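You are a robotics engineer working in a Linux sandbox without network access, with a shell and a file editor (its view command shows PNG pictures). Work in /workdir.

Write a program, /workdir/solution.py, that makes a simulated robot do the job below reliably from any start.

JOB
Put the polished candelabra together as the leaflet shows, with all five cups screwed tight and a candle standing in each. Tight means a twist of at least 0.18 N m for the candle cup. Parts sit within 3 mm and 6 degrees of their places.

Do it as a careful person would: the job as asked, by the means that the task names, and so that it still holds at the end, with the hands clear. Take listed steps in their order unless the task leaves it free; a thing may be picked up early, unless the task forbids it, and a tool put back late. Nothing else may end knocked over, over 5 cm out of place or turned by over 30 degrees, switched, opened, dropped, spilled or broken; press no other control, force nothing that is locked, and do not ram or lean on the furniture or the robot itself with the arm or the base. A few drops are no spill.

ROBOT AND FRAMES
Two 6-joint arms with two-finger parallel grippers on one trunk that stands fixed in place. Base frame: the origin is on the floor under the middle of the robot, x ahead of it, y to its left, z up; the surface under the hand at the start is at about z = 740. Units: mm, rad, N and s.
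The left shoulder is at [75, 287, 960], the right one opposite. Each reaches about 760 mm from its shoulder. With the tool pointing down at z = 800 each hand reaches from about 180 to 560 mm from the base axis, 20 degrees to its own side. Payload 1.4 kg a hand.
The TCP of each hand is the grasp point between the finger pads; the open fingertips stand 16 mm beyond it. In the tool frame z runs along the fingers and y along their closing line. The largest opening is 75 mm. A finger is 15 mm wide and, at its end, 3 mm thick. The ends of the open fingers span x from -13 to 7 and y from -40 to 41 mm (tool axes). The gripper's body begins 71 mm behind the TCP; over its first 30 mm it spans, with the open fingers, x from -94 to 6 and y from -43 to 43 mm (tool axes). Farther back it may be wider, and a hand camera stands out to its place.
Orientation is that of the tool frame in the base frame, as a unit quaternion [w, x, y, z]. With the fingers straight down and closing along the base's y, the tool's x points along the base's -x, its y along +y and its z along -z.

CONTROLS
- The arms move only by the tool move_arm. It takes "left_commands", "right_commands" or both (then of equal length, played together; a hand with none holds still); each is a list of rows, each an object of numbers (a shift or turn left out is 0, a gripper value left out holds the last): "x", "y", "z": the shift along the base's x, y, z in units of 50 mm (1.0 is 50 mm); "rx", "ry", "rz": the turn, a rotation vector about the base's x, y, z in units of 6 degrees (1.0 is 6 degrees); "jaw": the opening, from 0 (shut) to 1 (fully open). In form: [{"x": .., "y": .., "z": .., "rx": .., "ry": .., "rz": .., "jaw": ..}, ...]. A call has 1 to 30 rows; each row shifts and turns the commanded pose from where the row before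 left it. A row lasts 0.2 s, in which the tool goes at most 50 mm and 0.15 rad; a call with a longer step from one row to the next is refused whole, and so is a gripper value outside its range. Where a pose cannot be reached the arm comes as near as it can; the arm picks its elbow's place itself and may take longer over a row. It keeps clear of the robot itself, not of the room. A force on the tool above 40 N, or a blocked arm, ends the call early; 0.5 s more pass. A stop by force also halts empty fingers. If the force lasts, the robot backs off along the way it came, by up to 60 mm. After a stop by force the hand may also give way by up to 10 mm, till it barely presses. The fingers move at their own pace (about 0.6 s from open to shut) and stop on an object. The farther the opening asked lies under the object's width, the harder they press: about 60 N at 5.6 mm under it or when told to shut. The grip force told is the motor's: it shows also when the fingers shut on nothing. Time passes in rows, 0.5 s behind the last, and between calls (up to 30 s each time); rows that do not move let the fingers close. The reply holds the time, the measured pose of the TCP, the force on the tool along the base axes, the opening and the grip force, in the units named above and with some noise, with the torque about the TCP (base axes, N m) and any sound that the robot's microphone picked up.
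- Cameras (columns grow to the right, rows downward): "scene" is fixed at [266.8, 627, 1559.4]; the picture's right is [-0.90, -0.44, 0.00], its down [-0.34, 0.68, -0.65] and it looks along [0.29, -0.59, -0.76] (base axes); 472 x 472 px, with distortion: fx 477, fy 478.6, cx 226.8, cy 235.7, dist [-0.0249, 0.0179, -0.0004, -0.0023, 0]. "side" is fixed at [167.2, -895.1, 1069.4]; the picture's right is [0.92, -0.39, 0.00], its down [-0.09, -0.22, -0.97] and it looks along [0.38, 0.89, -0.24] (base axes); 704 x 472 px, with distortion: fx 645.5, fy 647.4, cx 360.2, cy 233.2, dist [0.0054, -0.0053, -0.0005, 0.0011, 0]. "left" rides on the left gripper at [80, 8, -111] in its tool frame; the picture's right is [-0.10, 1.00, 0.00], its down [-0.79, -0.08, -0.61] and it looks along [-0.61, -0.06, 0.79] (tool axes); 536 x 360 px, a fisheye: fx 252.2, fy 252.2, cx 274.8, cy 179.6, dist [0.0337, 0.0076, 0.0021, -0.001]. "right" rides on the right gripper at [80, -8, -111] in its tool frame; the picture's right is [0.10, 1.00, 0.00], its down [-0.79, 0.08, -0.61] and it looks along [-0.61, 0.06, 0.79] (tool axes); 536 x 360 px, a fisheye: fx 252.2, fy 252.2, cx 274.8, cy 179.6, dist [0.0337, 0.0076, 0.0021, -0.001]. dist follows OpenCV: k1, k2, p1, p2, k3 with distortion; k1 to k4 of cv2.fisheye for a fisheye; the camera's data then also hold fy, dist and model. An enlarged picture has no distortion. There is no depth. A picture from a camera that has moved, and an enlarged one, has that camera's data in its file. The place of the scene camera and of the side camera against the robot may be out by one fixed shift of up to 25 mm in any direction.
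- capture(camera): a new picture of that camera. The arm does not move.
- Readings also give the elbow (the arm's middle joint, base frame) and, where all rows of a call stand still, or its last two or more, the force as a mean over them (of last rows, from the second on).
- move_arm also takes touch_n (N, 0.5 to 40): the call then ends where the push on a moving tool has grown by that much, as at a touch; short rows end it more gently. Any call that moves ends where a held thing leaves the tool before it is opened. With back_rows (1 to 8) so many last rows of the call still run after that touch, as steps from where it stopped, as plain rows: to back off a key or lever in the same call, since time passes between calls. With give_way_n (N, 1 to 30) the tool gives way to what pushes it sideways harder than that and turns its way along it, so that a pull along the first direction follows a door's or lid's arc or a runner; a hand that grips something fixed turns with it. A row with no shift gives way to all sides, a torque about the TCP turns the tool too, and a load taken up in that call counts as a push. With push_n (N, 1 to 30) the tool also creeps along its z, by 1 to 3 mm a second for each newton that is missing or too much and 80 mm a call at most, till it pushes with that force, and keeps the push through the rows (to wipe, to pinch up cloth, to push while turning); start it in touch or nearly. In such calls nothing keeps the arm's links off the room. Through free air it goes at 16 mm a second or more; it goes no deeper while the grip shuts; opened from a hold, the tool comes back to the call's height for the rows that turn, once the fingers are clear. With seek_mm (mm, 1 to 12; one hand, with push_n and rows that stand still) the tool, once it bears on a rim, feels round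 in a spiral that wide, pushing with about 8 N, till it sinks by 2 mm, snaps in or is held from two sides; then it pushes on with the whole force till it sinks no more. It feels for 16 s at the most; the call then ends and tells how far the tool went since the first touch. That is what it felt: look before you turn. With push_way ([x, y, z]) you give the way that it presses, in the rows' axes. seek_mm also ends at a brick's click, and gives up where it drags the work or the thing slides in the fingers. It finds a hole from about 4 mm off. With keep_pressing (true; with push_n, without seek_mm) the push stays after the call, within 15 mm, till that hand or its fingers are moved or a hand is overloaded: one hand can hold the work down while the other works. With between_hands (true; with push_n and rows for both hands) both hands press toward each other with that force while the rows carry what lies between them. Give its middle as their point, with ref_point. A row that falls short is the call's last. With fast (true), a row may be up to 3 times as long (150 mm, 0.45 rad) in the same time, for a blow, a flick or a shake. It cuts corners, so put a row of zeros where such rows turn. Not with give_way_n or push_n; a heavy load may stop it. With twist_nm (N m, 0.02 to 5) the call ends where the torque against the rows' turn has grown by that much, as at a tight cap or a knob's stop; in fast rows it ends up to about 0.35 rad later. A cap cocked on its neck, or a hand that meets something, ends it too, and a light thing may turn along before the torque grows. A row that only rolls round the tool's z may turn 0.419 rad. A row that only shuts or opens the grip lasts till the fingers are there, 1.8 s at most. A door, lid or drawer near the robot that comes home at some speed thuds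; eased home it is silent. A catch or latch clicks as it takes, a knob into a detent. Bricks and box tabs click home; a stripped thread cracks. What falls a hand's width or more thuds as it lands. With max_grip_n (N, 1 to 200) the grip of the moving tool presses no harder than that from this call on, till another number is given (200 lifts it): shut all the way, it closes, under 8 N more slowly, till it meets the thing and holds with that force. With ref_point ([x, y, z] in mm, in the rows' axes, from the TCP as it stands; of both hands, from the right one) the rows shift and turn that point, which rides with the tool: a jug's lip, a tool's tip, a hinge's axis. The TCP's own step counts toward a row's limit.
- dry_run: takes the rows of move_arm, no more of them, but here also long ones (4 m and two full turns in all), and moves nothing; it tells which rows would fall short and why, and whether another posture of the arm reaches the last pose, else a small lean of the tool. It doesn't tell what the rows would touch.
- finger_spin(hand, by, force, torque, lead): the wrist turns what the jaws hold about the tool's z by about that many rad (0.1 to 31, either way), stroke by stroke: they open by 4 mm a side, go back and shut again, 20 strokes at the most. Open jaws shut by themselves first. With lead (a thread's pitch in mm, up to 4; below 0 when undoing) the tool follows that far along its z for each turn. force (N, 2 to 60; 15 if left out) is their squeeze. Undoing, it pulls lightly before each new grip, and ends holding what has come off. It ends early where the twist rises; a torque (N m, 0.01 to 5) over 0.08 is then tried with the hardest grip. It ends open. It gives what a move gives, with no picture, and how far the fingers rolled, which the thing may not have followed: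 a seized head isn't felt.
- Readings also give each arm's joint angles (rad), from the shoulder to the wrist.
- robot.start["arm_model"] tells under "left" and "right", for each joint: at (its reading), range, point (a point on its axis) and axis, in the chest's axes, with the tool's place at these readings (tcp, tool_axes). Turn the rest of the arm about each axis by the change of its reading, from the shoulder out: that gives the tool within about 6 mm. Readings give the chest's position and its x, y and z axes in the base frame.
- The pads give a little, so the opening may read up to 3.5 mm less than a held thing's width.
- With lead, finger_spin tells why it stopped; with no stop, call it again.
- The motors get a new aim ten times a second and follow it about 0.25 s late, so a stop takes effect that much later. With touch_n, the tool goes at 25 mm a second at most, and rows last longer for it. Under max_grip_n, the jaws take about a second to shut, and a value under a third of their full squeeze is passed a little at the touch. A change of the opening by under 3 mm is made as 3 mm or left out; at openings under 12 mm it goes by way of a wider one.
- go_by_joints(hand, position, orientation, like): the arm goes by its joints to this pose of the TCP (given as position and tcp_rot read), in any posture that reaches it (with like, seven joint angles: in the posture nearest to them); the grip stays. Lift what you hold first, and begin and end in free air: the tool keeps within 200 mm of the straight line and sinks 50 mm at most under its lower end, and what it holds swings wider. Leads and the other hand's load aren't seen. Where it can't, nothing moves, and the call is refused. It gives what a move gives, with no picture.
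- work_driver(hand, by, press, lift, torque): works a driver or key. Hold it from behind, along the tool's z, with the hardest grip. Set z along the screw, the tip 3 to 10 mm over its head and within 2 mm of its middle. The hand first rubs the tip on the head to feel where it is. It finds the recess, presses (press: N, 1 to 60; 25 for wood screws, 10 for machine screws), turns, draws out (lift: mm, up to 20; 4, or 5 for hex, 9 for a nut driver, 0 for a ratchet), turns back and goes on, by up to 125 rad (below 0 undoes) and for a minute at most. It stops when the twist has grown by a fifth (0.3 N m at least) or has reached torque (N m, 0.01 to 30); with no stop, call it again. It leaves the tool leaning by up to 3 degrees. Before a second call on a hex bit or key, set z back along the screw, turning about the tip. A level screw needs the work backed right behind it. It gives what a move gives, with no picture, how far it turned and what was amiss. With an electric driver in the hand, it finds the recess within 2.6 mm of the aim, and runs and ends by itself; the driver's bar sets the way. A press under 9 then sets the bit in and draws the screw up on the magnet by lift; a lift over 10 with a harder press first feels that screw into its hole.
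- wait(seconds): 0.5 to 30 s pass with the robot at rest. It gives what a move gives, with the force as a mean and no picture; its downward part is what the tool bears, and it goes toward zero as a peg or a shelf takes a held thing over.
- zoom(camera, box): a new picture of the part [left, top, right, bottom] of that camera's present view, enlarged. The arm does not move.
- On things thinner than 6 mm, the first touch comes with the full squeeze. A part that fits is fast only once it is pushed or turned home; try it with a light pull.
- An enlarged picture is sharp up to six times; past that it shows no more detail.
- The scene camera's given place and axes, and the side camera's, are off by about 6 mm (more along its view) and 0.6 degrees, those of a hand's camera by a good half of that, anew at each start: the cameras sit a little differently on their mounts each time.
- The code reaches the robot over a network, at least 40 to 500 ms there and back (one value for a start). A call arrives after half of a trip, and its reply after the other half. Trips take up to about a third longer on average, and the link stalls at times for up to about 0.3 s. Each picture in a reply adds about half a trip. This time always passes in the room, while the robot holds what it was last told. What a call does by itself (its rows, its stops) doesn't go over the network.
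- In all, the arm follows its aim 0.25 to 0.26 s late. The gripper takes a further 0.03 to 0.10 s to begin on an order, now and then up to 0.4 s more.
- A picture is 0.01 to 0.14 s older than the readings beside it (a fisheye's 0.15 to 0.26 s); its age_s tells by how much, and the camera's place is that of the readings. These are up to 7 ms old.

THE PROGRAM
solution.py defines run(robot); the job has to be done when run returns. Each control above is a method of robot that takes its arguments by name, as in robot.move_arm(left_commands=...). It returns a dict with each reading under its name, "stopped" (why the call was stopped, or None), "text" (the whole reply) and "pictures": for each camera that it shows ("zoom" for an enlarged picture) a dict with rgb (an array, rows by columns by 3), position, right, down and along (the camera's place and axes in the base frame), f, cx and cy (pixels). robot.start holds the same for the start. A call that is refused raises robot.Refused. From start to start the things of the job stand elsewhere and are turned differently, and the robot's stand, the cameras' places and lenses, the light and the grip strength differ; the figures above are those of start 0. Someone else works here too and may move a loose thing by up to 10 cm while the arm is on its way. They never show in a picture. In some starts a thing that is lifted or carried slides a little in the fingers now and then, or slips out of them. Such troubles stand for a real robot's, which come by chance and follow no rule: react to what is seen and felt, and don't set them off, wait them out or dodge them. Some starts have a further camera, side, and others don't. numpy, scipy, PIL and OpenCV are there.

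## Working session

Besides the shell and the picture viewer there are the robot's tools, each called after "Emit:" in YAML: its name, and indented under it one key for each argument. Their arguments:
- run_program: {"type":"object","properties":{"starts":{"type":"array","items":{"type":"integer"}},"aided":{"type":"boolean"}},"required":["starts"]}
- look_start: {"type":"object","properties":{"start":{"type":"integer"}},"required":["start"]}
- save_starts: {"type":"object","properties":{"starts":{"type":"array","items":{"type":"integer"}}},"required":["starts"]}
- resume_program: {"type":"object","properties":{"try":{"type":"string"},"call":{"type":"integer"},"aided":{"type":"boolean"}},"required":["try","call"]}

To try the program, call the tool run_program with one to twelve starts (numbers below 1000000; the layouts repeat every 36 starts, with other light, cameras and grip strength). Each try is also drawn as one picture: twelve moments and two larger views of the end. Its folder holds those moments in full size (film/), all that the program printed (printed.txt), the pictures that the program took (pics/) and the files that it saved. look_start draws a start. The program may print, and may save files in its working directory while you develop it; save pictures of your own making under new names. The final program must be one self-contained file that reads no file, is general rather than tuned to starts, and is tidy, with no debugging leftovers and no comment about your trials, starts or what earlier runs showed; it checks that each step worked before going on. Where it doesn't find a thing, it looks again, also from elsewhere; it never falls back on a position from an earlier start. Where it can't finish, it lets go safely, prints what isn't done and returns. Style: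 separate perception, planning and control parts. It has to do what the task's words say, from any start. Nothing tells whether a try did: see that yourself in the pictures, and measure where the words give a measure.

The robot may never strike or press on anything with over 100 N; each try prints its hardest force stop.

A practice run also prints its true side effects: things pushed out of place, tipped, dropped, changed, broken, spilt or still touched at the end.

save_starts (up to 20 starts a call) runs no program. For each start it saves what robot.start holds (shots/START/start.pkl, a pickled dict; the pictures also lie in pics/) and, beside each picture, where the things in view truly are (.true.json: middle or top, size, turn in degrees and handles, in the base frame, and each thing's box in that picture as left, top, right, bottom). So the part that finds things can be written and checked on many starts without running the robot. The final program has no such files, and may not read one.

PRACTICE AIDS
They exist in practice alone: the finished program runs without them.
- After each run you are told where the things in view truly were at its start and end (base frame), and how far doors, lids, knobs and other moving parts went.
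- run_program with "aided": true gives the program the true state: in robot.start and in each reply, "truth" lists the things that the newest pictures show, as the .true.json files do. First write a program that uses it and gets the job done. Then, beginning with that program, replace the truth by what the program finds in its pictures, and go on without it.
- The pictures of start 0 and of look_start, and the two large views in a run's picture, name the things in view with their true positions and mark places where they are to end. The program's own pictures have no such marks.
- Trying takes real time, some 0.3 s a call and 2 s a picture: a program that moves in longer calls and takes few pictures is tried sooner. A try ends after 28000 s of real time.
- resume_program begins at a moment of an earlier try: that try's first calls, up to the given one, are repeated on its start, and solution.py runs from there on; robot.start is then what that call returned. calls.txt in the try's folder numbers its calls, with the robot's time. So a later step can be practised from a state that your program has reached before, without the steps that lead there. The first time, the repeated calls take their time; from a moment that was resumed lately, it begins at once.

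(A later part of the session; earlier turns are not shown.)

```bash
cd /workdir; wc -l dev/src/*.py dev/*.py; cat dev/src/a_geometry.py dev/src/b_shapes.py
```

```text
   126 dev/src/a_geometry.py
   247 dev/src/b_shapes.py
   735 dev/src/c_perception.py
   405 dev/src/d_planning.py
   134 dev/src/e_control.py
   408 dev/src/f_job.py
   100 dev/base.py
     4 dev/build.py
    10 dev/calls.py
  1860 dev/core.py
    54 dev/devjob.py
    64 dev/harness.py
     9 dev/ov.py
    38 dev/prof0.py
    21 dev/servo.py
     8 dev/sum.py
   168 dev/vis.py
  4391 total
"""Puts the candelabra together: collar, baluster, arm cross, sleeve, pans, cups, candles.

Units are mm, rad, N and s. A pose is a 4 x 4 matrix. The file has five parts: geometry,
shapes, perception, planning and control; run() at its end goes through the leaflet's steps.
"""
from itertools import islice

import cv2
import numpy as np
from scipy.linalg import block_diag
from scipy.spatial import ConvexHull, cKDTree
from scipy.spatial.transform import Rotation

# ======================================================================================
# Geometry
# ======================================================================================

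UP = np.array([0.0, 0.0, 1.0])
DEG = np.pi / 180


def unit(v):
    v = np.asarray(v, float)
    return v / (np.linalg.norm(v, axis=-1, keepdims=True) + 1e-12)


def skew(v):
    return np.array([[0, -v[2], v[1]], [v[2], 0, -v[0]], [-v[1], v[0], 0]])


def turn(vector):
    """Rotation matrix of a rotation vector."""
    return cv2.Rodrigues(np.array(vector, float))[0]


def turn_vector(R):
    """Rotation vector of a rotation matrix."""
    v = np.array([R[2, 1] - R[1, 2], R[0, 2] - R[2, 0], R[1, 0] - R[0, 1]]) / 2
    sine, cosine = np.linalg.norm(v), (np.trace(R) - 1) / 2
    if cosine < -0.99:
        return Rotation.from_matrix(R).as_rotvec()
    return v * np.arctan2(sine, cosine) / sine if sine > 1e-12 else v


def turn_onto(a, b):
    """The least rotation that takes direction a to direction b."""
    axis = np.cross(a, b)
    if np.linalg.norm(axis) < 1e-9:
        axis = np.cross(a, [0.6, 0.8, 0.0])
    return turn(unit(axis) * angle_between(a, b))


def angle_between(a, b):
    return np.arctan2(np.linalg.norm(np.cross(a, b)), np.dot(a, b))


def pose(R=np.eye(3), at=(0, 0, 0)):
    T = np.eye(4)
    T[:3, :3], T[:3, 3] = R, at
    return T


def inverse(T):
    return pose(T[:3, :3].T, -T[:3, :3].T @ T[:3, 3])


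def to_world(T, points):
    return np.asarray(points, float) @ T[:3, :3].T + T[:3, 3]


def to_local(T, points):
    return (np.asarray(points, float) - T[:3, 3]) @ T[:3, :3]


def shifted(T, by):
    return pose(T[:3, :3], T[:3, 3] + by)


def twisted(T, twist):
    """T shifted by twist[:3] and turned about its own origin by twist[3:]."""
    return pose(turn(twist[3:]) @ T[:3, :3], T[:3, 3] + twist[:3])


def turned_about(T, point, vector):
    R = turn(vector)
    return pose(R @ T[:3, :3], point + R @ (T[:3, 3] - point))


def twist_between(A, B):
    return np.r_[B[:3, 3] - A[:3, 3], turn_vector(B[:3, :3] @ A[:3, :3].T)]


def lever(offset):
    """Maps a twist about one point to the twist about a point that lies offset from it."""
    M = np.eye(6)
    M[:3, 3:] = -skew(offset)
    return M


def heading(v):
    return np.arctan2(v[1], v[0])


def flat(angle):
    """The level unit vector with this heading."""
    return np.array([np.cos(angle), np.sin(angle), 0.0])


def wrap(angle, period=2 * np.pi):
    return (angle + period / 2) % period - period / 2


def tool_axes(yaw, pitch):
    """Fingers down, leaning away from the hand's camera by pitch, then turned about z by yaw."""
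    return turn(yaw * UP) @ turn([0, -pitch, 0]) @ np.diag([-1.0, 1.0, -1.0])


def tool_yaw(T):
    return heading(np.cross(T[:3, 1], UP))


def upright_pitch(hold):
    """The tool's pitch at which a thing stands upright, from the thing's pose in the tool."""
    return np.arctan2(-hold[0, 2], -hold[2, 2])


# ======================================================================================
# Shapes: each solid gives its outline, what it hides, and points on its surface
# ======================================================================================

class Lathe:
    """A turned solid. The profile (r, z) runs out along the bottom, up, and in over the top."""

    def __init__(self, profile, at=(0, 0, 0), creases=()):
        self.corner = np.array(profile, float)
        self.at = np.array(at, float)
        self.creases = creases
        self.side = np.roll(self.corner, -1, 0) - self.corner
        self.length = np.linalg.norm(self.side, axis=1)
        self.normal = np.c_[self.side[:, 1], -self.side[:, 0]] / self.length[:, None]
        before = np.roll(self.normal, 1, 0)
        self.convex = before[:, 0] * self.normal[:, 1] > before[:, 1] * self.normal[:, 0]
        rings = []
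        for corner, side, length in zip(self.corner, self.side, self.length):
            for r, z in corner + np.arange(0, 1, 5 / length)[:, None] * side:
                a = np.linspace(0, 2 * np.pi, int(r * 1.3) + 3, endpoint=False)
                rings.append(np.c_[r * np.cos(a), r * np.sin(a), np.full(len(a), z)])
        self.cloud = np.vstack(rings) + self.at

    def outline(self, eye, step):
        eye = eye - self.at
        far, facing = np.hypot(eye[0], eye[1]) + 1e-9, heading(eye)
        points, tangents = [], []
        for k, (r, z) in enumerate(self.corner):
            if r > 0:
                count = max(10, int(2 * np.pi * r / step))
                a = (np.arange(count) + 0.5) * 2 * np.pi / count
                below, above = (self.normal[[k - 1, k], :1] * (far * np.cos(a) - r)
                                + self.normal[[k - 1, k], 1:] * (eye[2] - z) > 0)
                rim = (below != above) & self.convex[k]
                a = a[rim | (below & above & (k in self.creases))] + facing
                points.append(np.c_[r * np.cos(a), r * np.sin(a), np.full(len(a), z)])
                tangents.append(np.c_[-np.sin(a), np.cos(a), 0 * a])
            out, up = self.normal[k]
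            cosine = (r - up * (eye[2] - z) / out) / far if out > 0.05 else 1
            count = int(round(self.length[k] / step))
            if abs(cosine) < 1 and count:
                share = (np.arange(count)[:, None] + 0.5) / count
                for a in (facing + np.arccos(cosine), facing - np.arccos(cosine)):
                    line = self.side[k, 0] * flat(a) + self.side[k, 1] * UP
                    points.append(r * flat(a) + z * UP + share * line)
                    tangents.append(np.tile(unit(line), (count, 1)))
        return np.vstack(points) + self.at, np.vstack(tangents)

    def hides(self, points, ray, far):
        """Whether each ray crosses one of the profile's cones on its way to the eye."""
        p = points - self.at
        out, up = self.normal.T
        level = (self.corner * self.normal).sum(1) - 0.05
        u, w = level - up * p[:, 2:], -up * ray[:, 2:]
        a = out ** 2 * (ray[:, :2] ** 2).sum(1)[:, None] - w * w + 1e-12
        b = out ** 2 * (p[:, :2] * ray[:, :2]).sum(1)[:, None] - u * w
        c = out ** 2 * (p[:, :2] ** 2).sum(1)[:, None] - u * u
        root = np.sqrt(np.maximum(b * b - a * c, 0)) * (np.abs(out) > 1e-6)
        crossed = np.zeros(a.shape, bool)
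        for t in ((root - b) / a, (-root - b) / a):
            r = np.hypot(p[:, :1] + t * ray[:, :1], p[:, 1:2] + t * ray[:, 1:2])
            z = p[:, 2:] + t * ray[:, 2:]
            share = ((r - self.corner[:, 0]) * self.side[:, 0]
                     + (z - self.corner[:, 1]) * self.side[:, 1]) / self.length ** 2
            crossed |= ((t > 0.4) & (t < far[:, None]) & (share >= 0) & (share <= 1)
                        & (np.abs(out * r + up * z - level) < 1e-3))
        return crossed.any(1)


class Tube:
    """A round bar along a path; with no radius, a bare edge."""

    def __init__(self, path, radius):
        self.path, self.radius = np.array(path, float), radius
        self.axis, along = self.walk(3.0)
        side = unit(np.cross(along, [0.3, 0.5, 0.8]))
        self.cloud = np.vstack([self.axis + radius * sign * way for sign in (1, -1)
                                for way in (side, np.cross(along, side))])

    def walk(self, step):
        points, tangents = [], []
        for a, b in zip(self.path, self.path[1:]):
            count = max(1, int(round(np.linalg.norm(b - a) / step)))
            points.append(a + (np.arange(count)[:, None] + 0.5) / count * (b - a))
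            tangents.append(np.tile(unit(b - a), (count, 1)))
        return np.vstack(points), np.vstack(tangents)

    def outline(self, eye, step):
        if not self.radius:
            return self.walk(step)
        points, tangents = self.walk(2 * step)
        side = unit(np.cross(tangents, points - eye)) * self.radius
        return np.vstack([points + side, points - side]), np.vstack([tangents, tangents])

    def hides(self, points, ray, far):
        gap = self.axis - points[:, None]
        t = (gap * ray[:, None]).sum(2)
        return ((t > 0) & ((gap ** 2).sum(2) - t * t < (0.93 * self.radius) ** 2)).any(1)


class Block:
    """The convex hull of some corners. It has no outline of its own."""

    def __init__(self, corners):
        self.cloud = np.array(corners, float)
        self.planes = np.unique(ConvexHull(self.cloud).equations.round(6), axis=0)

    def outline(self, eye, step):
        return np.zeros((0, 3)), np.zeros((0, 3))

    def distance(self, points):
        return (points @ self.planes[:, :3].T + self.planes[:, 3]).max(1)

    def hides(self, points, ray, far):
        height = points @ self.planes[:, :3].T + self.planes[:, 3] - 0.8
        rate = ray @ self.planes[:, :3].T + 1e-12
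        t = -height / rate
        enter = np.where(rate < 0, t, -np.inf).max(1)
        leave = np.where(rate > 0, t, np.inf).min(1)
        return np.maximum(enter, 0) < np.minimum(leave, far)


class Shape:
    """Solids that make up one rigid thing."""

    def __init__(self, *solids):
        self.solids = solids
        self.cloud = np.vstack([s.cloud for s in solids])
        self.centre, self.radius = self.ball(self.cloud)
        self.balls = [self.ball(s.cloud) for s in solids]

    @staticmethod
    def ball(cloud):
        centre = (cloud.min(0) + cloud.max(0)) / 2
        return centre, np.linalg.norm(cloud - centre, axis=1).max() + 2

    def outline(self, eye, step):
        parts = [s.outline(eye, step) for s in self.solids]
        return np.vstack([p for p, _ in parts]), np.vstack([t for _, t in parts])

    def hides(self, points, eye):
        far = np.linalg.norm(eye - points, axis=1)
        ray = (eye - points) / far[:, None]
        hidden = np.zeros(len(points), bool)
        for solid, (centre, radius) in zip(self.solids, self.balls):
            gap = centre - points
            near = ((gap ** 2).sum(1) - (gap * ray).sum(1) ** 2 < radius ** 2) & ~hidden
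            if near.any():
                hidden[near] = solid.hides(points[near], ray[near], far[near])
        return hidden


def box(xs, ys, zs):
    return [(x, y, z) for x in xs for y in ys for z in zs]


TABLE = 740.0
ROD_TOP, ROD_THREAD = 153.0, 14.4
ARM_RADIUS, ARM_SEAT, ARM_STUD_TOP = 85.0, 36.0, 49.5
HUB_BOTTOM, HUB_TOP = 19.0, 41.0
PAN_FLOOR, CUP_FLOOR, CUP_RIM = 3.0, 14.0, 36.0
STACK = {"collar": 22.0, "baluster": 42.0, "cross": 84.0 - HUB_BOTTOM, "sleeve": 106.0}
STACK_TOP = 140.0
TRAY_TOP, TRAY_HALF = 10.0, (165.0, 110.0)
TRAY_COLUMNS = (-130.0, -65.0, 0.0, 65.0, 130.0)
TRAY_ROWS = {"cup": (-75.0, TRAY_TOP), "pan": (0.0, TRAY_TOP + 8), "candle": (75.0, TRAY_TOP)}


def cross_shape():
    solids = [Lathe([(4.3, 19), (14.4, 19), (14.4, 38.5), (13, 40.7), (4.3, 40.7)], creases=(3, 4))]
    bar = [(15, 24.5), (24.7, 24.5), (29.7, 22.5), (45, 6.6), (69.4, 6.3), (81.3, 12.6),
           (84.9, 18.7), (85, 30)]
    seat = [(0, 31.3), (9.7, 31.3), (9.7, 36), (2.8, 36), (2.8, 48), (1.85, 49.5), (0, 49.5)]
    for way in map(flat, np.arange(4) * np.pi / 2):
        solids.append(Lathe(seat, ARM_RADIUS * way, creases=(2,)))
        solids.append(Tube([r * way + z * UP for r, z in bar], 4.0))
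    return Shape(*solids)


def tray_shape():
    x, y = TRAY_HALF
    solids = [Tube([(-x, -y, TRAY_TOP), (x, -y, TRAY_TOP), (x, y, TRAY_TOP), (-x, y, TRAY_TOP),
                    (-x, -y, TRAY_TOP)], 0)]
    for column in TRAY_COLUMNS:
        solids.append(Lathe([(11.75, 0), (15.9, 0), (15.9, 14), (11.75, 14)],
                            (column, 75, TRAY_TOP), creases=(2, 3)))
        solids.append(Lathe([(0, 0), (9, 0), (9, 8), (2.9, 8), (2.9, 13), (1.9, 14.2), (0, 14.2)],
                            (column, 0, TRAY_TOP)))
    return Shape(*solids)


SHAPES = {
    "foot": Shape(Lathe([(0, 0), (55.7, 0), (55.7, 4.8), (50, 8.1), (35, 13.6), (22.2, 18.2),
                         (18.8, 22.1), (3.95, 22.1), (3.95, 138.6), (2.9, 138.6), (2.9, 151.7),
                         (1.85, 153.1), (0, 153.1)], creases=(2, 6))),
    "collar": Shape(Lathe([(4.4, 0), (17.95, 0), (17.95, 8.8), (16.75, 10.7), (12.9, 14.1),
                           (12.5, 20), (4.4, 20)], creases=(0, 1, 5, 6))),
    "baluster": Shape(Lathe([(4.4, 0), (12, 0), (17, 4.5), (20, 11), (20.5, 15.5), (19, 22),
                             (15.5, 28.5), (11, 35.5), (10, 38), (13, 40), (13, 42), (4.4, 42)],
                            creases=(0, 1, 10, 11))),
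    "sleeve": Shape(Lathe([(4.4, 0), (12, 0), (12, 3), (10, 5), (10, 29), (12, 31), (12, 34),
                           (4.4, 34)], creases=(0, 1, 6, 7))),
    "cross": cross_shape(),
    "pan": Shape(Lathe([(3.45, 0), (8.6, 0), (24.47, 5), (24.47, 9), (22.37, 9), (22.37, 5.5),
                        (9, 3), (3.45, 3)], creases=(0, 3, 4, 5, 7))),
    "cup": Shape(Lathe([(3, 0), (10.4, 0), (10.4, 2.9), (8.7, 5.6), (9.2, 8.8), (13.45, 13),
                        (13.45, 32), (15, 34), (15, 36), (12.23, 36), (11.6, 32.4), (11.6, 14),
                        (0, 14), (0, 10), (3, 10)], creases=(0, 1, 8, 9))),
    "candle": Shape(Lathe([(0, 0), (8.8, 0), (10.5, 2), (10.5, 76.2), (8.9, 81.1), (3.1, 86),
                           (0, 86)])),
    "tray": tray_shape(),
}


def resting(kind, R):
    """The pose of a thing that is turned by R and lies on a level support, over the origin."""
    shape = SHAPES[kind]
    return pose(R, -np.r_[(R @ shape.centre)[:2], (shape.cloud @ R[2]).min()])


def is_upright(T):
    return T[2, 2] > 0.85


# The gripper, in the tool frame. A finger's sections are (z, least x, thickness).
FULL_OPEN = 75.0
FINGER_SECTIONS = [(16, -5.5, 3), (-12, -31, 7.5), (-38, -62, 19), (-47, -97, 22), (-62, -97, 23)]
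FINGER_EDGES = [[(7.9, 0.9, 13.6), (8, 2.6, 5.8), (8, 4.3, -4.3), (8.1, 6.3, -15.8),
                 (8.2, 12.2, -30.5), (8.3, 18.1, -44.5)],
                [(5.9, 0, 13.8), (-4.3, 0, 13.7), (-9.7, 0, 8.7), (-20.5, 0, -4.8),
                 (-32.6, 0.9, -18.2), (-40.6, 1.3, -27.7)]]
OPEN_FINGERS = Shape(*[Tube((np.array(edge) + [0, FULL_OPEN / 2, 0]) * [1, side, 1], 0)
                       for edge in FINGER_EDGES for side in (1, -1)])
FINGER_BLOCKS = {side: [Block([(x, side * y, z) for z, back, thick in pair
                               for x in (7, back) for y in (0, thick)])
                        for pair in zip(FINGER_SECTIONS, FINGER_SECTIONS[1:])]
                 for side in (1, -1)}
PALM_BLOCKS = [Block(box((-95, 6), (-46, 46), (-62, -86))),
               Block([(-44 + 36 * np.cos(a), 36 * np.sin(a), z)
                      for a in np.arange(8) * np.pi / 4 for z in (-86, -270)])]
CAMERA_BLOCKS = [Block(box((-10, 75), (-11, 11), (-119, -129))),
                 Block([(x, y, z) for y in (-22, 22)
                        for x, z in ((71, -121), (91, -104), (108, -125), (87, -142))])]
FINGER_SHAPES = {side: Shape(*blocks) for side, blocks in FINGER_BLOCKS.items()}
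PALM_SHAPE, CAMERA_SHAPE = Shape(*PALM_BLOCKS), Shape(*CAMERA_BLOCKS)
```

```bash
cd /workdir; cat dev/src/d_planning.py
```

```text
# ======================================================================================
# Planning: reach, clearance, grasps and paths
# ======================================================================================

MOVING_JOINTS = [0, 1, 3, 4, 5, 6]
STAND_FRONT, STAND_TOP = 168.0, 857.0
FAR_SIDE = 740.0
FINGERTIP = 16.0


class Chain:
    """The kinematics of one arm."""

    def __init__(self, start, side):
        model, chest = start["arm_model"][side], np.array(start["chest position"])
        self.zero = np.array(model["at"])[MOVING_JOINTS]
        self.limits = np.array(model["range"])[MOVING_JOINTS]
        self.points = np.array(model["point"])[MOVING_JOINTS] + chest
        self.axes = unit(np.array(model["axis"])[MOVING_JOINTS])
        self.skews = np.array([skew(axis) for axis in self.axes])
        axes = Rotation.from_matrix(np.array(model["tool_axes"]).T).as_matrix()
        self.tool = pose(axes, np.array(model["tcp"]) + chest)
        self.root = self.points[0]

    def links(self, joints):
        """The tool's pose, and a point and the direction of each joint's axis."""
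        angles = (joints - self.zero)[:, None, None]
        turns = (np.eye(3) + np.sin(angles) * self.skews
                 + (1 - np.cos(angles)) * (self.skews @ self.skews))
        R, t = np.eye(3), np.zeros(3)
        points, axes = np.empty((6, 3)), np.empty((6, 3))
        for k in range(6):
            points[k], axes[k] = R @ self.points[k] + t, R @ self.axes[k]
            R = R @ turns[k]
            t = points[k] - R @ self.points[k]
        return pose(R, t) @ self.tool, points, axes

    def jacobian(self, joints):
        T, points, axes = self.links(joints)
        return T, np.vstack([np.cross(axes, T[:3, 3] - points).T, axes.T])

    def solve(self, goal, joints):
        """The joints for a pose, found from those given, and by how much they miss it."""
        size = np.array([1, 1, 1, 200, 200, 200])
        for _ in range(16):
            T, J = self.jacobian(joints)
            miss, J = twist_between(T, goal) * size, J * size[:, None]
            if np.linalg.norm(miss) < 0.02:
                break
            step = np.linalg.solve(J.T @ J + 9 * np.eye(6), J.T @ miss)
            joints = joints + step * min(1, 0.6 / np.abs(step).max())
            joints[2] = max(joints[2], 0.25)
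        joints = np.r_[joints[:5], wrap(joints[5])]
        return joints, np.linalg.norm(miss)

    def ease(self, joints):
        """How far, in rad, the arm is from a joint's end or from being stretched out."""
        return min((joints - self.limits[:, 0]).min(), (self.limits[:, 1] - joints).min(),
                   (joints[2] - 0.4) / 2)

    def bearing(self, point):
        return heading(point - self.root)

    def yaw(self, T):
        """The yaw of a tool's pose, counted the way round that the wrist can turn."""
        bearing = self.bearing(T[:3, 3])
        return bearing + wrap(tool_yaw(T) - bearing)

    def blend(self, A, B, share):
        """A pose part way from A to B."""
        swing = (self.yaw(B) - self.yaw(A)) * UP
        lean = turn_vector(turn(-swing) @ B[:3, :3] @ A[:3, :3].T)
        return pose(turn(share * swing) @ turn(share * lean) @ A[:3, :3],
                    A[:3, 3] + share * (B[:3, 3] - A[:3, 3]))

    def between(self, A, B, step):
        """Poses after A, up to and with B."""
        twist = twist_between(A, B)
        angle = max(abs(self.yaw(B) - self.yaw(A)), np.linalg.norm(twist[3:]))
        count = int(max(np.linalg.norm(twist[:3]), 120 * angle) / step) + 1
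        return [self.blend(A, B, (k + 1) / count) for k in range(count)]


def reach(hand, poses):
    """The least ease of an arm over some true poses; negative if one is out of reach."""
    frame, least = hand.frame, np.inf
    joints, read, true = frame.joints, frame.read, frame.world()
    for T in poses:
        for _ in range(2):
            read = twisted(T, twist_between(true, read))
            joints, miss = frame.chain.solve(read, joints)
            if miss > 1:
                return -1.0
            true = frame.true_of(read, joints)
        least = min(least, frame.chain.ease(joints))
        if least < 0:
            break
    return least


def by_distance(hands, point):
    return sorted(hands, key=lambda hand: np.linalg.norm(point - hand.frame.chain.root))


class Obstacles:
    """The table, the robot's stand, and all things but one with what rests on it."""

    def __init__(self, scene, but=None):
        self.level = scene.level
        apart = scene.family(but) if but else []
        self.points = np.vstack([thing.cloud() for thing in scene.things if thing not in apart]
                                + [np.zeros((1, 3))])
        self.load = np.vstack([thing.cloud()[::3] for thing in apart] + [np.zeros((0, 3))])
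        self.tree = cKDTree(self.points)

    def room(self, points):
        stand = np.maximum(points[:, 0] - STAND_FRONT, points[:, 2] - STAND_TOP)
        return min((points[:, 2] - self.level(points)).min(), stand.min(),
                   FAR_SIDE - points[:, 0].max())

    def to_points(self, points):
        return min(self.room(points), self.tree.query(points, distance_upper_bound=40)[0].min())

    def to_hand(self, T, width, tips=True):
        """Distance from a gripper. Without tips, the fingers' ends may come down to the table."""
        blocks = [(block, 0) for block in PALM_BLOCKS + CAMERA_BLOCKS]
        blocks += [(block, side * width / 2) for side in (1, -1) for block in FINGER_BLOCKS[side]]
        corners = np.vstack([block.cloud + [0, y, 0] for block, y in blocks])
        least = self.room(to_world(T, corners if tips else corners[corners[:, 2] < 0]))
        local = to_local(T, self.points)
        local = local[(np.abs(local - [5, 0, -110]) < [135, 90, 155]).all(1)]
        if len(local):
            least = min(least, *(block.distance(local - [0, y, 0]).min() for block, y in blocks))
        return least

    def around(self, hand, T, width):
        """Distance from a hand, and from what it holds, if the tool were at this pose."""
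        gap = self.to_hand(T, width)
        if hand.held:
            gap = min(gap, self.to_points(to_world(T @ inverse(hand.pose()), self.load)))
        return gap


def ways_between(chain, start, goal):
    """Ways over two via poses, best first: short ones that do not travel below their higher end."""
    low, high = sorted((start[2, 3], goal[2, 3]))
    ways = [[start, goal]]
    for shares in ((0, 1), (0, 0.6), (0.4, 1), (0.3, 0.7)):
        vias = [chain.blend(start, goal, share) for share in shares]
        for height in [high, *(low + np.arange(0, 241, 20))]:
            for aside in (0, -60, -120, 60):
                ways.append([start] + [
                    shifted(T, max(0, height - T[2, 3]) * UP
                            + (0 < share < 1) * aside * flat(chain.bearing(T[:3, 3])))
                    for T, share in zip(vias, shares)] + [goal])

    def cost(way):
        places = np.array([T[:3, 3] for T in way])
        legs, depths = np.diff(places, axis=0), np.maximum(high - places[:, 2], 0)
        return (np.linalg.norm(legs, axis=1).sum()
                + np.linalg.norm(legs[:, :2], axis=1) @ (depths[1:] + depths[:-1]) / 150)

    return sorted(ways, key=cost)


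def route(hand, goal, width, obstacles):
    """Poses that take a hand, and what it holds, to a goal on a clear way; None if none is."""
    chain, start = hand.frame.chain, hand.pose()
    ends = [(T[:3, 3], obstacles.around(hand, T, width) - 1.5) for T in (start, goal)]

    def clear(T, margin):
        near_ends = [gap + 0.15 * np.linalg.norm(T[:3, 3] - end) for end, gap in ends]
        return obstacles.around(hand, T, width) > min(margin, *near_ends)

    ways = ways_between(chain, start, goal)
    for margin in (14, 5):
        for way in ways:
            legs = [leg for leg in zip(way, way[1:]) if not np.allclose(*leg)]
            poses = [T for A, B in legs for T in chain.between(A, B, 15)]
            if (reach(hand, way[1:-1]) > 0.02
                    and all(clear(T, margin) for T in poses[1::2] + poses[::2])
                    and reach(hand, poses[::3]) > 0.01):
                return [T for A, B in legs for T in chain.between(A, B, 30)]
    return None


def vantage(hand, point, aside, obstacles):
    """A pose from which a hand's camera looks down on a point, swung aside by an angle."""
    for pitch in np.arange(0, 46, 15) * DEG:
        for distance in (190, 240, 290):
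            R = tool_axes(hand.frame.chain.bearing(point) + aside, pitch)
            T = pose(R, point - distance * R[:, 2])
            if reach(hand, [T]) > 0.08 and obstacles.around(hand, T, FULL_OPEN) > 20:
                return T
    return None


class Grip:
    """How one kind of thing is taken.

    tip: where on its axis the fingers end; pitches: the tool's leans that suit it, the best
    first; width, force: of the hold; lift: how far up it is free of what it stands in;
    hover: how far up the fingers are clear of it. If it has fallen over, it is taken at its
    waist and swung by an angle after which it comes to rest a quarter turn on.
    """

    def __init__(self, tip, pitches, width, force, lift, hover, waist=None, swing=82):
        self.tip, self.pitches = tip, np.array(pitches) * DEG
        self.width, self.force, self.lift, self.hover = width, force, lift, hover
        self.waist, self.swing = waist, swing * DEG
        self.opening = min(FULL_OPEN, max(width + 16, 36))

    def tool(self, place, yaw, pitch, level=TABLE):
        """The tool's pose on a thing that has this pose, with the fingers above a level."""
        R = tool_axes(yaw, pitch)
        if is_upright(place):
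            T = pose(R, place[:3, 3] + self.tip * UP - FINGERTIP * R[:, 2])
        else:
            T = pose(R, to_world(place, self.waist * UP) - FINGERTIP / 2 * R[:, 2])
        lowest = to_world(T, [(7, 0, FINGERTIP), (-5.5, 0, FINGERTIP)])[:, 2].min()
        return shifted(T, max(0, level + 1.5 - lowest) * UP)


# Collar and baluster need a negative pitch, so that the rod passes in front of the palm.
GRIPS = {
    "foot": Grip(98, (25, 35, 45, 55), 7.5, 60, 8, 65),
    "collar": Grip(3, (-13,), 35.5, 25, 15, 35, waist=5),
    "baluster": Grip(6, (-12,), 40, 30, 15, 50, waist=16),
    "cross": Grip(27, (15, 25, 35, 45), 29, 50, 15, 35),
    "sleeve": Grip(8, (0, 15, 30), 22.5, 20, 15, 42, waist=19),
    "pan": Grip(0, (20, 30, 40), 48, 15, 16, 30, waist=7, swing=97),
    "cup": Grip(16, (15, 25), 27, 25, 15, 35, waist=23),
    "candle": Grip(52, (25, 35, 45), 21, 14, 22, 50, waist=46, swing=90),
}
WRIST_YAWS = np.array(sorted(np.arange(-105, 106, 10) * DEG, key=abs))
QUARTERS = np.arange(4) * np.pi / 2


class Seat:
    """Where a thing belongs on its bearer.

    It meets its pin or hole entry mm above that, and goes down without turning to rest mm above.
    """

    def __init__(self, kind, bearer, place, entry, rest=0.0):
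        self.kind, self.bearer, self.place = kind, bearer, np.array(place, float)
        self.entry, self.rest = entry, rest
        self.thing = None

    def point(self, height=0.0):
        return to_world(self.bearer.world(), self.place + height * UP)

    def offset(self, thing):
        return to_local(self.bearer.world(), thing.at()) - self.place

    def filled(self):
        return self.thing.parent is self.bearer


def best_yaw(hand, grip, place, pitch, rise, obstacles, yaws=None):
    """How well at best a hand goes up and down over a thing's place, and with which yaw."""
    bearing, level = hand.frame.chain.bearing(place[:3, 3]), obstacles.level(place[:3, 3])
    options = []
    for yaw in bearing + WRIST_YAWS if yaws is None else yaws:
        T = grip.tool(place, yaw, pitch, level)
        poses = [shifted(T, height * UP) for height in (0, rise / 2, rise)]
        gap = min(obstacles.to_hand(T, grip.opening, tips=False) for T in poses)
        if gap > 1.5:
            options.append((min(gap, 14) / 14 - 0.15 * abs(wrap(yaw - bearing)), yaw, poses))
    best = (-np.inf, None)
    for worth, yaw, poses in sorted(options, key=lambda option: -option[0]):
        if worth > best[0]:
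            ease = reach(hand, poses[::-2])
            worth -= 4 * max(0, 0.2 - ease)
            if ease > 0.03 and worth > best[0]:
                best = (worth, yaw)
    return best


def plan_put(hand, seat, pitch, obstacles):
    """How well, and with which yaw, a hand lowers a thing onto a seat.

    The cross is held between two arms and put on with its arms aslant, clear of the stand.
    """
    return best_yaw(hand, GRIPS[seat.kind], pose(at=seat.point()), pitch, seat.entry + 18,
                    obstacles, QUARTERS if seat.kind == "cross" else None)


def plan_take(hands, place, seat, obstacles):
    """The hand, pitch and yaw with which a standing thing is best taken for a seat, or None."""
    grip = GRIPS[seat.kind]
    yaws = heading(place[:3, 0]) + np.pi / 4 + QUARTERS if seat.kind == "cross" else None
    best, plan = -np.inf, None
    for far, hand in enumerate(by_distance(hands, place[:3, 3])):
        for rank, pitch in enumerate(grip.pitches):
            cost = 0.15 * rank + 0.3 * far
            if best > 0.9 - cost:
                break
            take, yaw = best_yaw(hand, grip, place, pitch, grip.hover, obstacles, yaws)
            if take - cost > best:
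                worth = min(take, plan_put(hand, seat, pitch, obstacles)[0]) - cost
                if worth > best:
                    best, plan = worth, (hand, pitch, yaw)
    return plan


def free_spots(scene, near, work_spot, obstacles):
    """Places on the table that are clear of all things and of the work, the nearest first."""
    spots = scene.grid((230, -450), (570, 450), 40).reshape(-1, 3)
    gaps = cKDTree(obstacles.points[:, :2]).query(spots[:, :2])[0]
    spots = spots[(spots[:, 2] == TABLE) & (gaps > 60)
                  & (np.linalg.norm(spots - work_spot, axis=1) > 180)]
    return spots[np.argsort(np.linalg.norm(spots - near, axis=1))]


def set_down_poses(hand, kind, hold, pitch, spots, obstacles):
    """Poses of the tool, with this pitch, that put a thing down on one of the spots.

    hold is the thing's pose in the tool. Where the hand is in the way, it is let go a bit higher.
    """
    for spot in spots:
        for yaw in hand.frame.chain.bearing(spot) + WRIST_YAWS[::3]:
            R = tool_axes(yaw, pitch) @ hold[:3, :3]
            T = shifted(resting(kind, R), spot) @ inverse(hold)
            for drop in (0, 5, 10):
                low, high = shifted(T, drop * UP), shifted(T, 50 * UP)
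                if obstacles.to_hand(low, FULL_OPEN, tips=False) > 5:
                    if obstacles.to_hand(high, FULL_OPEN) > 10 and reach(hand, [high, low]) > 0.12:
                        yield low
                    break


def plan_move(hands, kind, place, pitches, spots, obstacles, suits=lambda place: True):
    """A way to move a thing from its place to one of the spots, so that it then suits.

    pitches are pairs, for taking and for setting down; a fallen thing is swung toward upright by
    their difference. Gives the hand, its pitch and yaw, and its last pitch and pose; or None.
    """
    grip, level = GRIPS[kind], obstacles.level(place[:3, 3])
    for hand in by_distance(hands, place[:3, 3]):
        for first, last in pitches:
            yaws = None
            if abs(place[2, 2]) < 0.7:
                top = heading(place[:3, 2])
                yaws = [top] * (last >= first) + [top + np.pi] * (last <= first)
            elif kind == "cross":
                yaws = heading(place[:3, 0]) + np.pi / 4 + QUARTERS
            yaw = best_yaw(hand, grip, place, first, grip.hover, obstacles, yaws)[1]
            if yaw is not None:
                hold = inverse(grip.tool(place, yaw, first, level)) @ place
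                for T in islice(set_down_poses(hand, kind, hold, last, spots, obstacles), 60):
                    if suits(T @ hold):
                        return hand, first, yaw, last, T
    return None


def plan_rescue(hands, thing, seat, spots, obstacles):
    """A move that brings a thing nearer to standing where it can be taken for its seat."""
    kind, swing = thing.kind, GRIPS[thing.kind].swing
    swings = [(pitch, pitch - np.sign(pitch) * swing) for pitch in np.array([50, -28, 44, -22]) * DEG]
    carries = [(pitch, pitch) for pitch in np.array([15, 0, 30, 45, -13]) * DEG]

    def swung(place):
        return plan_move(hands, kind, place, swings, spots, obstacles)

    if is_upright(thing.world()):
        return plan_move(hands, kind, thing.world(), carries, spots, obstacles,
                         lambda place: plan_take(hands, place, seat, obstacles))
    if GRIPS[kind].waist is None:
        return None
    return (swung(thing.world())
            or plan_move(hands, kind, thing.world(), carries, spots, obstacles, swung))


def plan_strokes(hand, seat, obstacles):
    """The pitch, and the widest span of yaws, with which a hand can turn a cup on its seat."""
    grip, best = GRIPS["cup"], (0.0, 0.0, 0.0)
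    yaws = hand.frame.chain.bearing(seat.point()) + np.arange(-120, 121, 6) * DEG
    for pitch in grip.pitches:
        first = None
        for yaw in yaws:
            T = grip.tool(pose(at=seat.point()), yaw, pitch)
            if obstacles.to_hand(T, grip.opening) < 4 or reach(hand, [T]) < 0.08:
                first = None
            elif first is None:
                first = yaw
            elif yaw - first > best[2] - best[1]:
                best = (pitch, first, yaw)
        if best[2] - best[1] > np.pi:
            break
    return best


def work_spot(things, roots):
    """A free place on the table that both hands reach with their fingers down."""
    grid = np.mgrid[275:360:5.0, -120:160:5.0].reshape(2, -1).T
    berth = {"collar": 90, "baluster": 100, "sleeve": 130, "cross": 200, "cup": 140, "pan": 140,
             "candle": 140}
    margins = [np.linalg.norm(grid - t.at()[:2], axis=1) - berth[t.kind]
               for t in things if t.kind in berth]
    margins += [412 - np.linalg.norm(grid - root[:2], axis=1) for root in roots]
    margins.append(2 * (grid[:, 0] - 270))
    return np.r_[grid[np.min(margins, axis=0).argmax()], TABLE]
```

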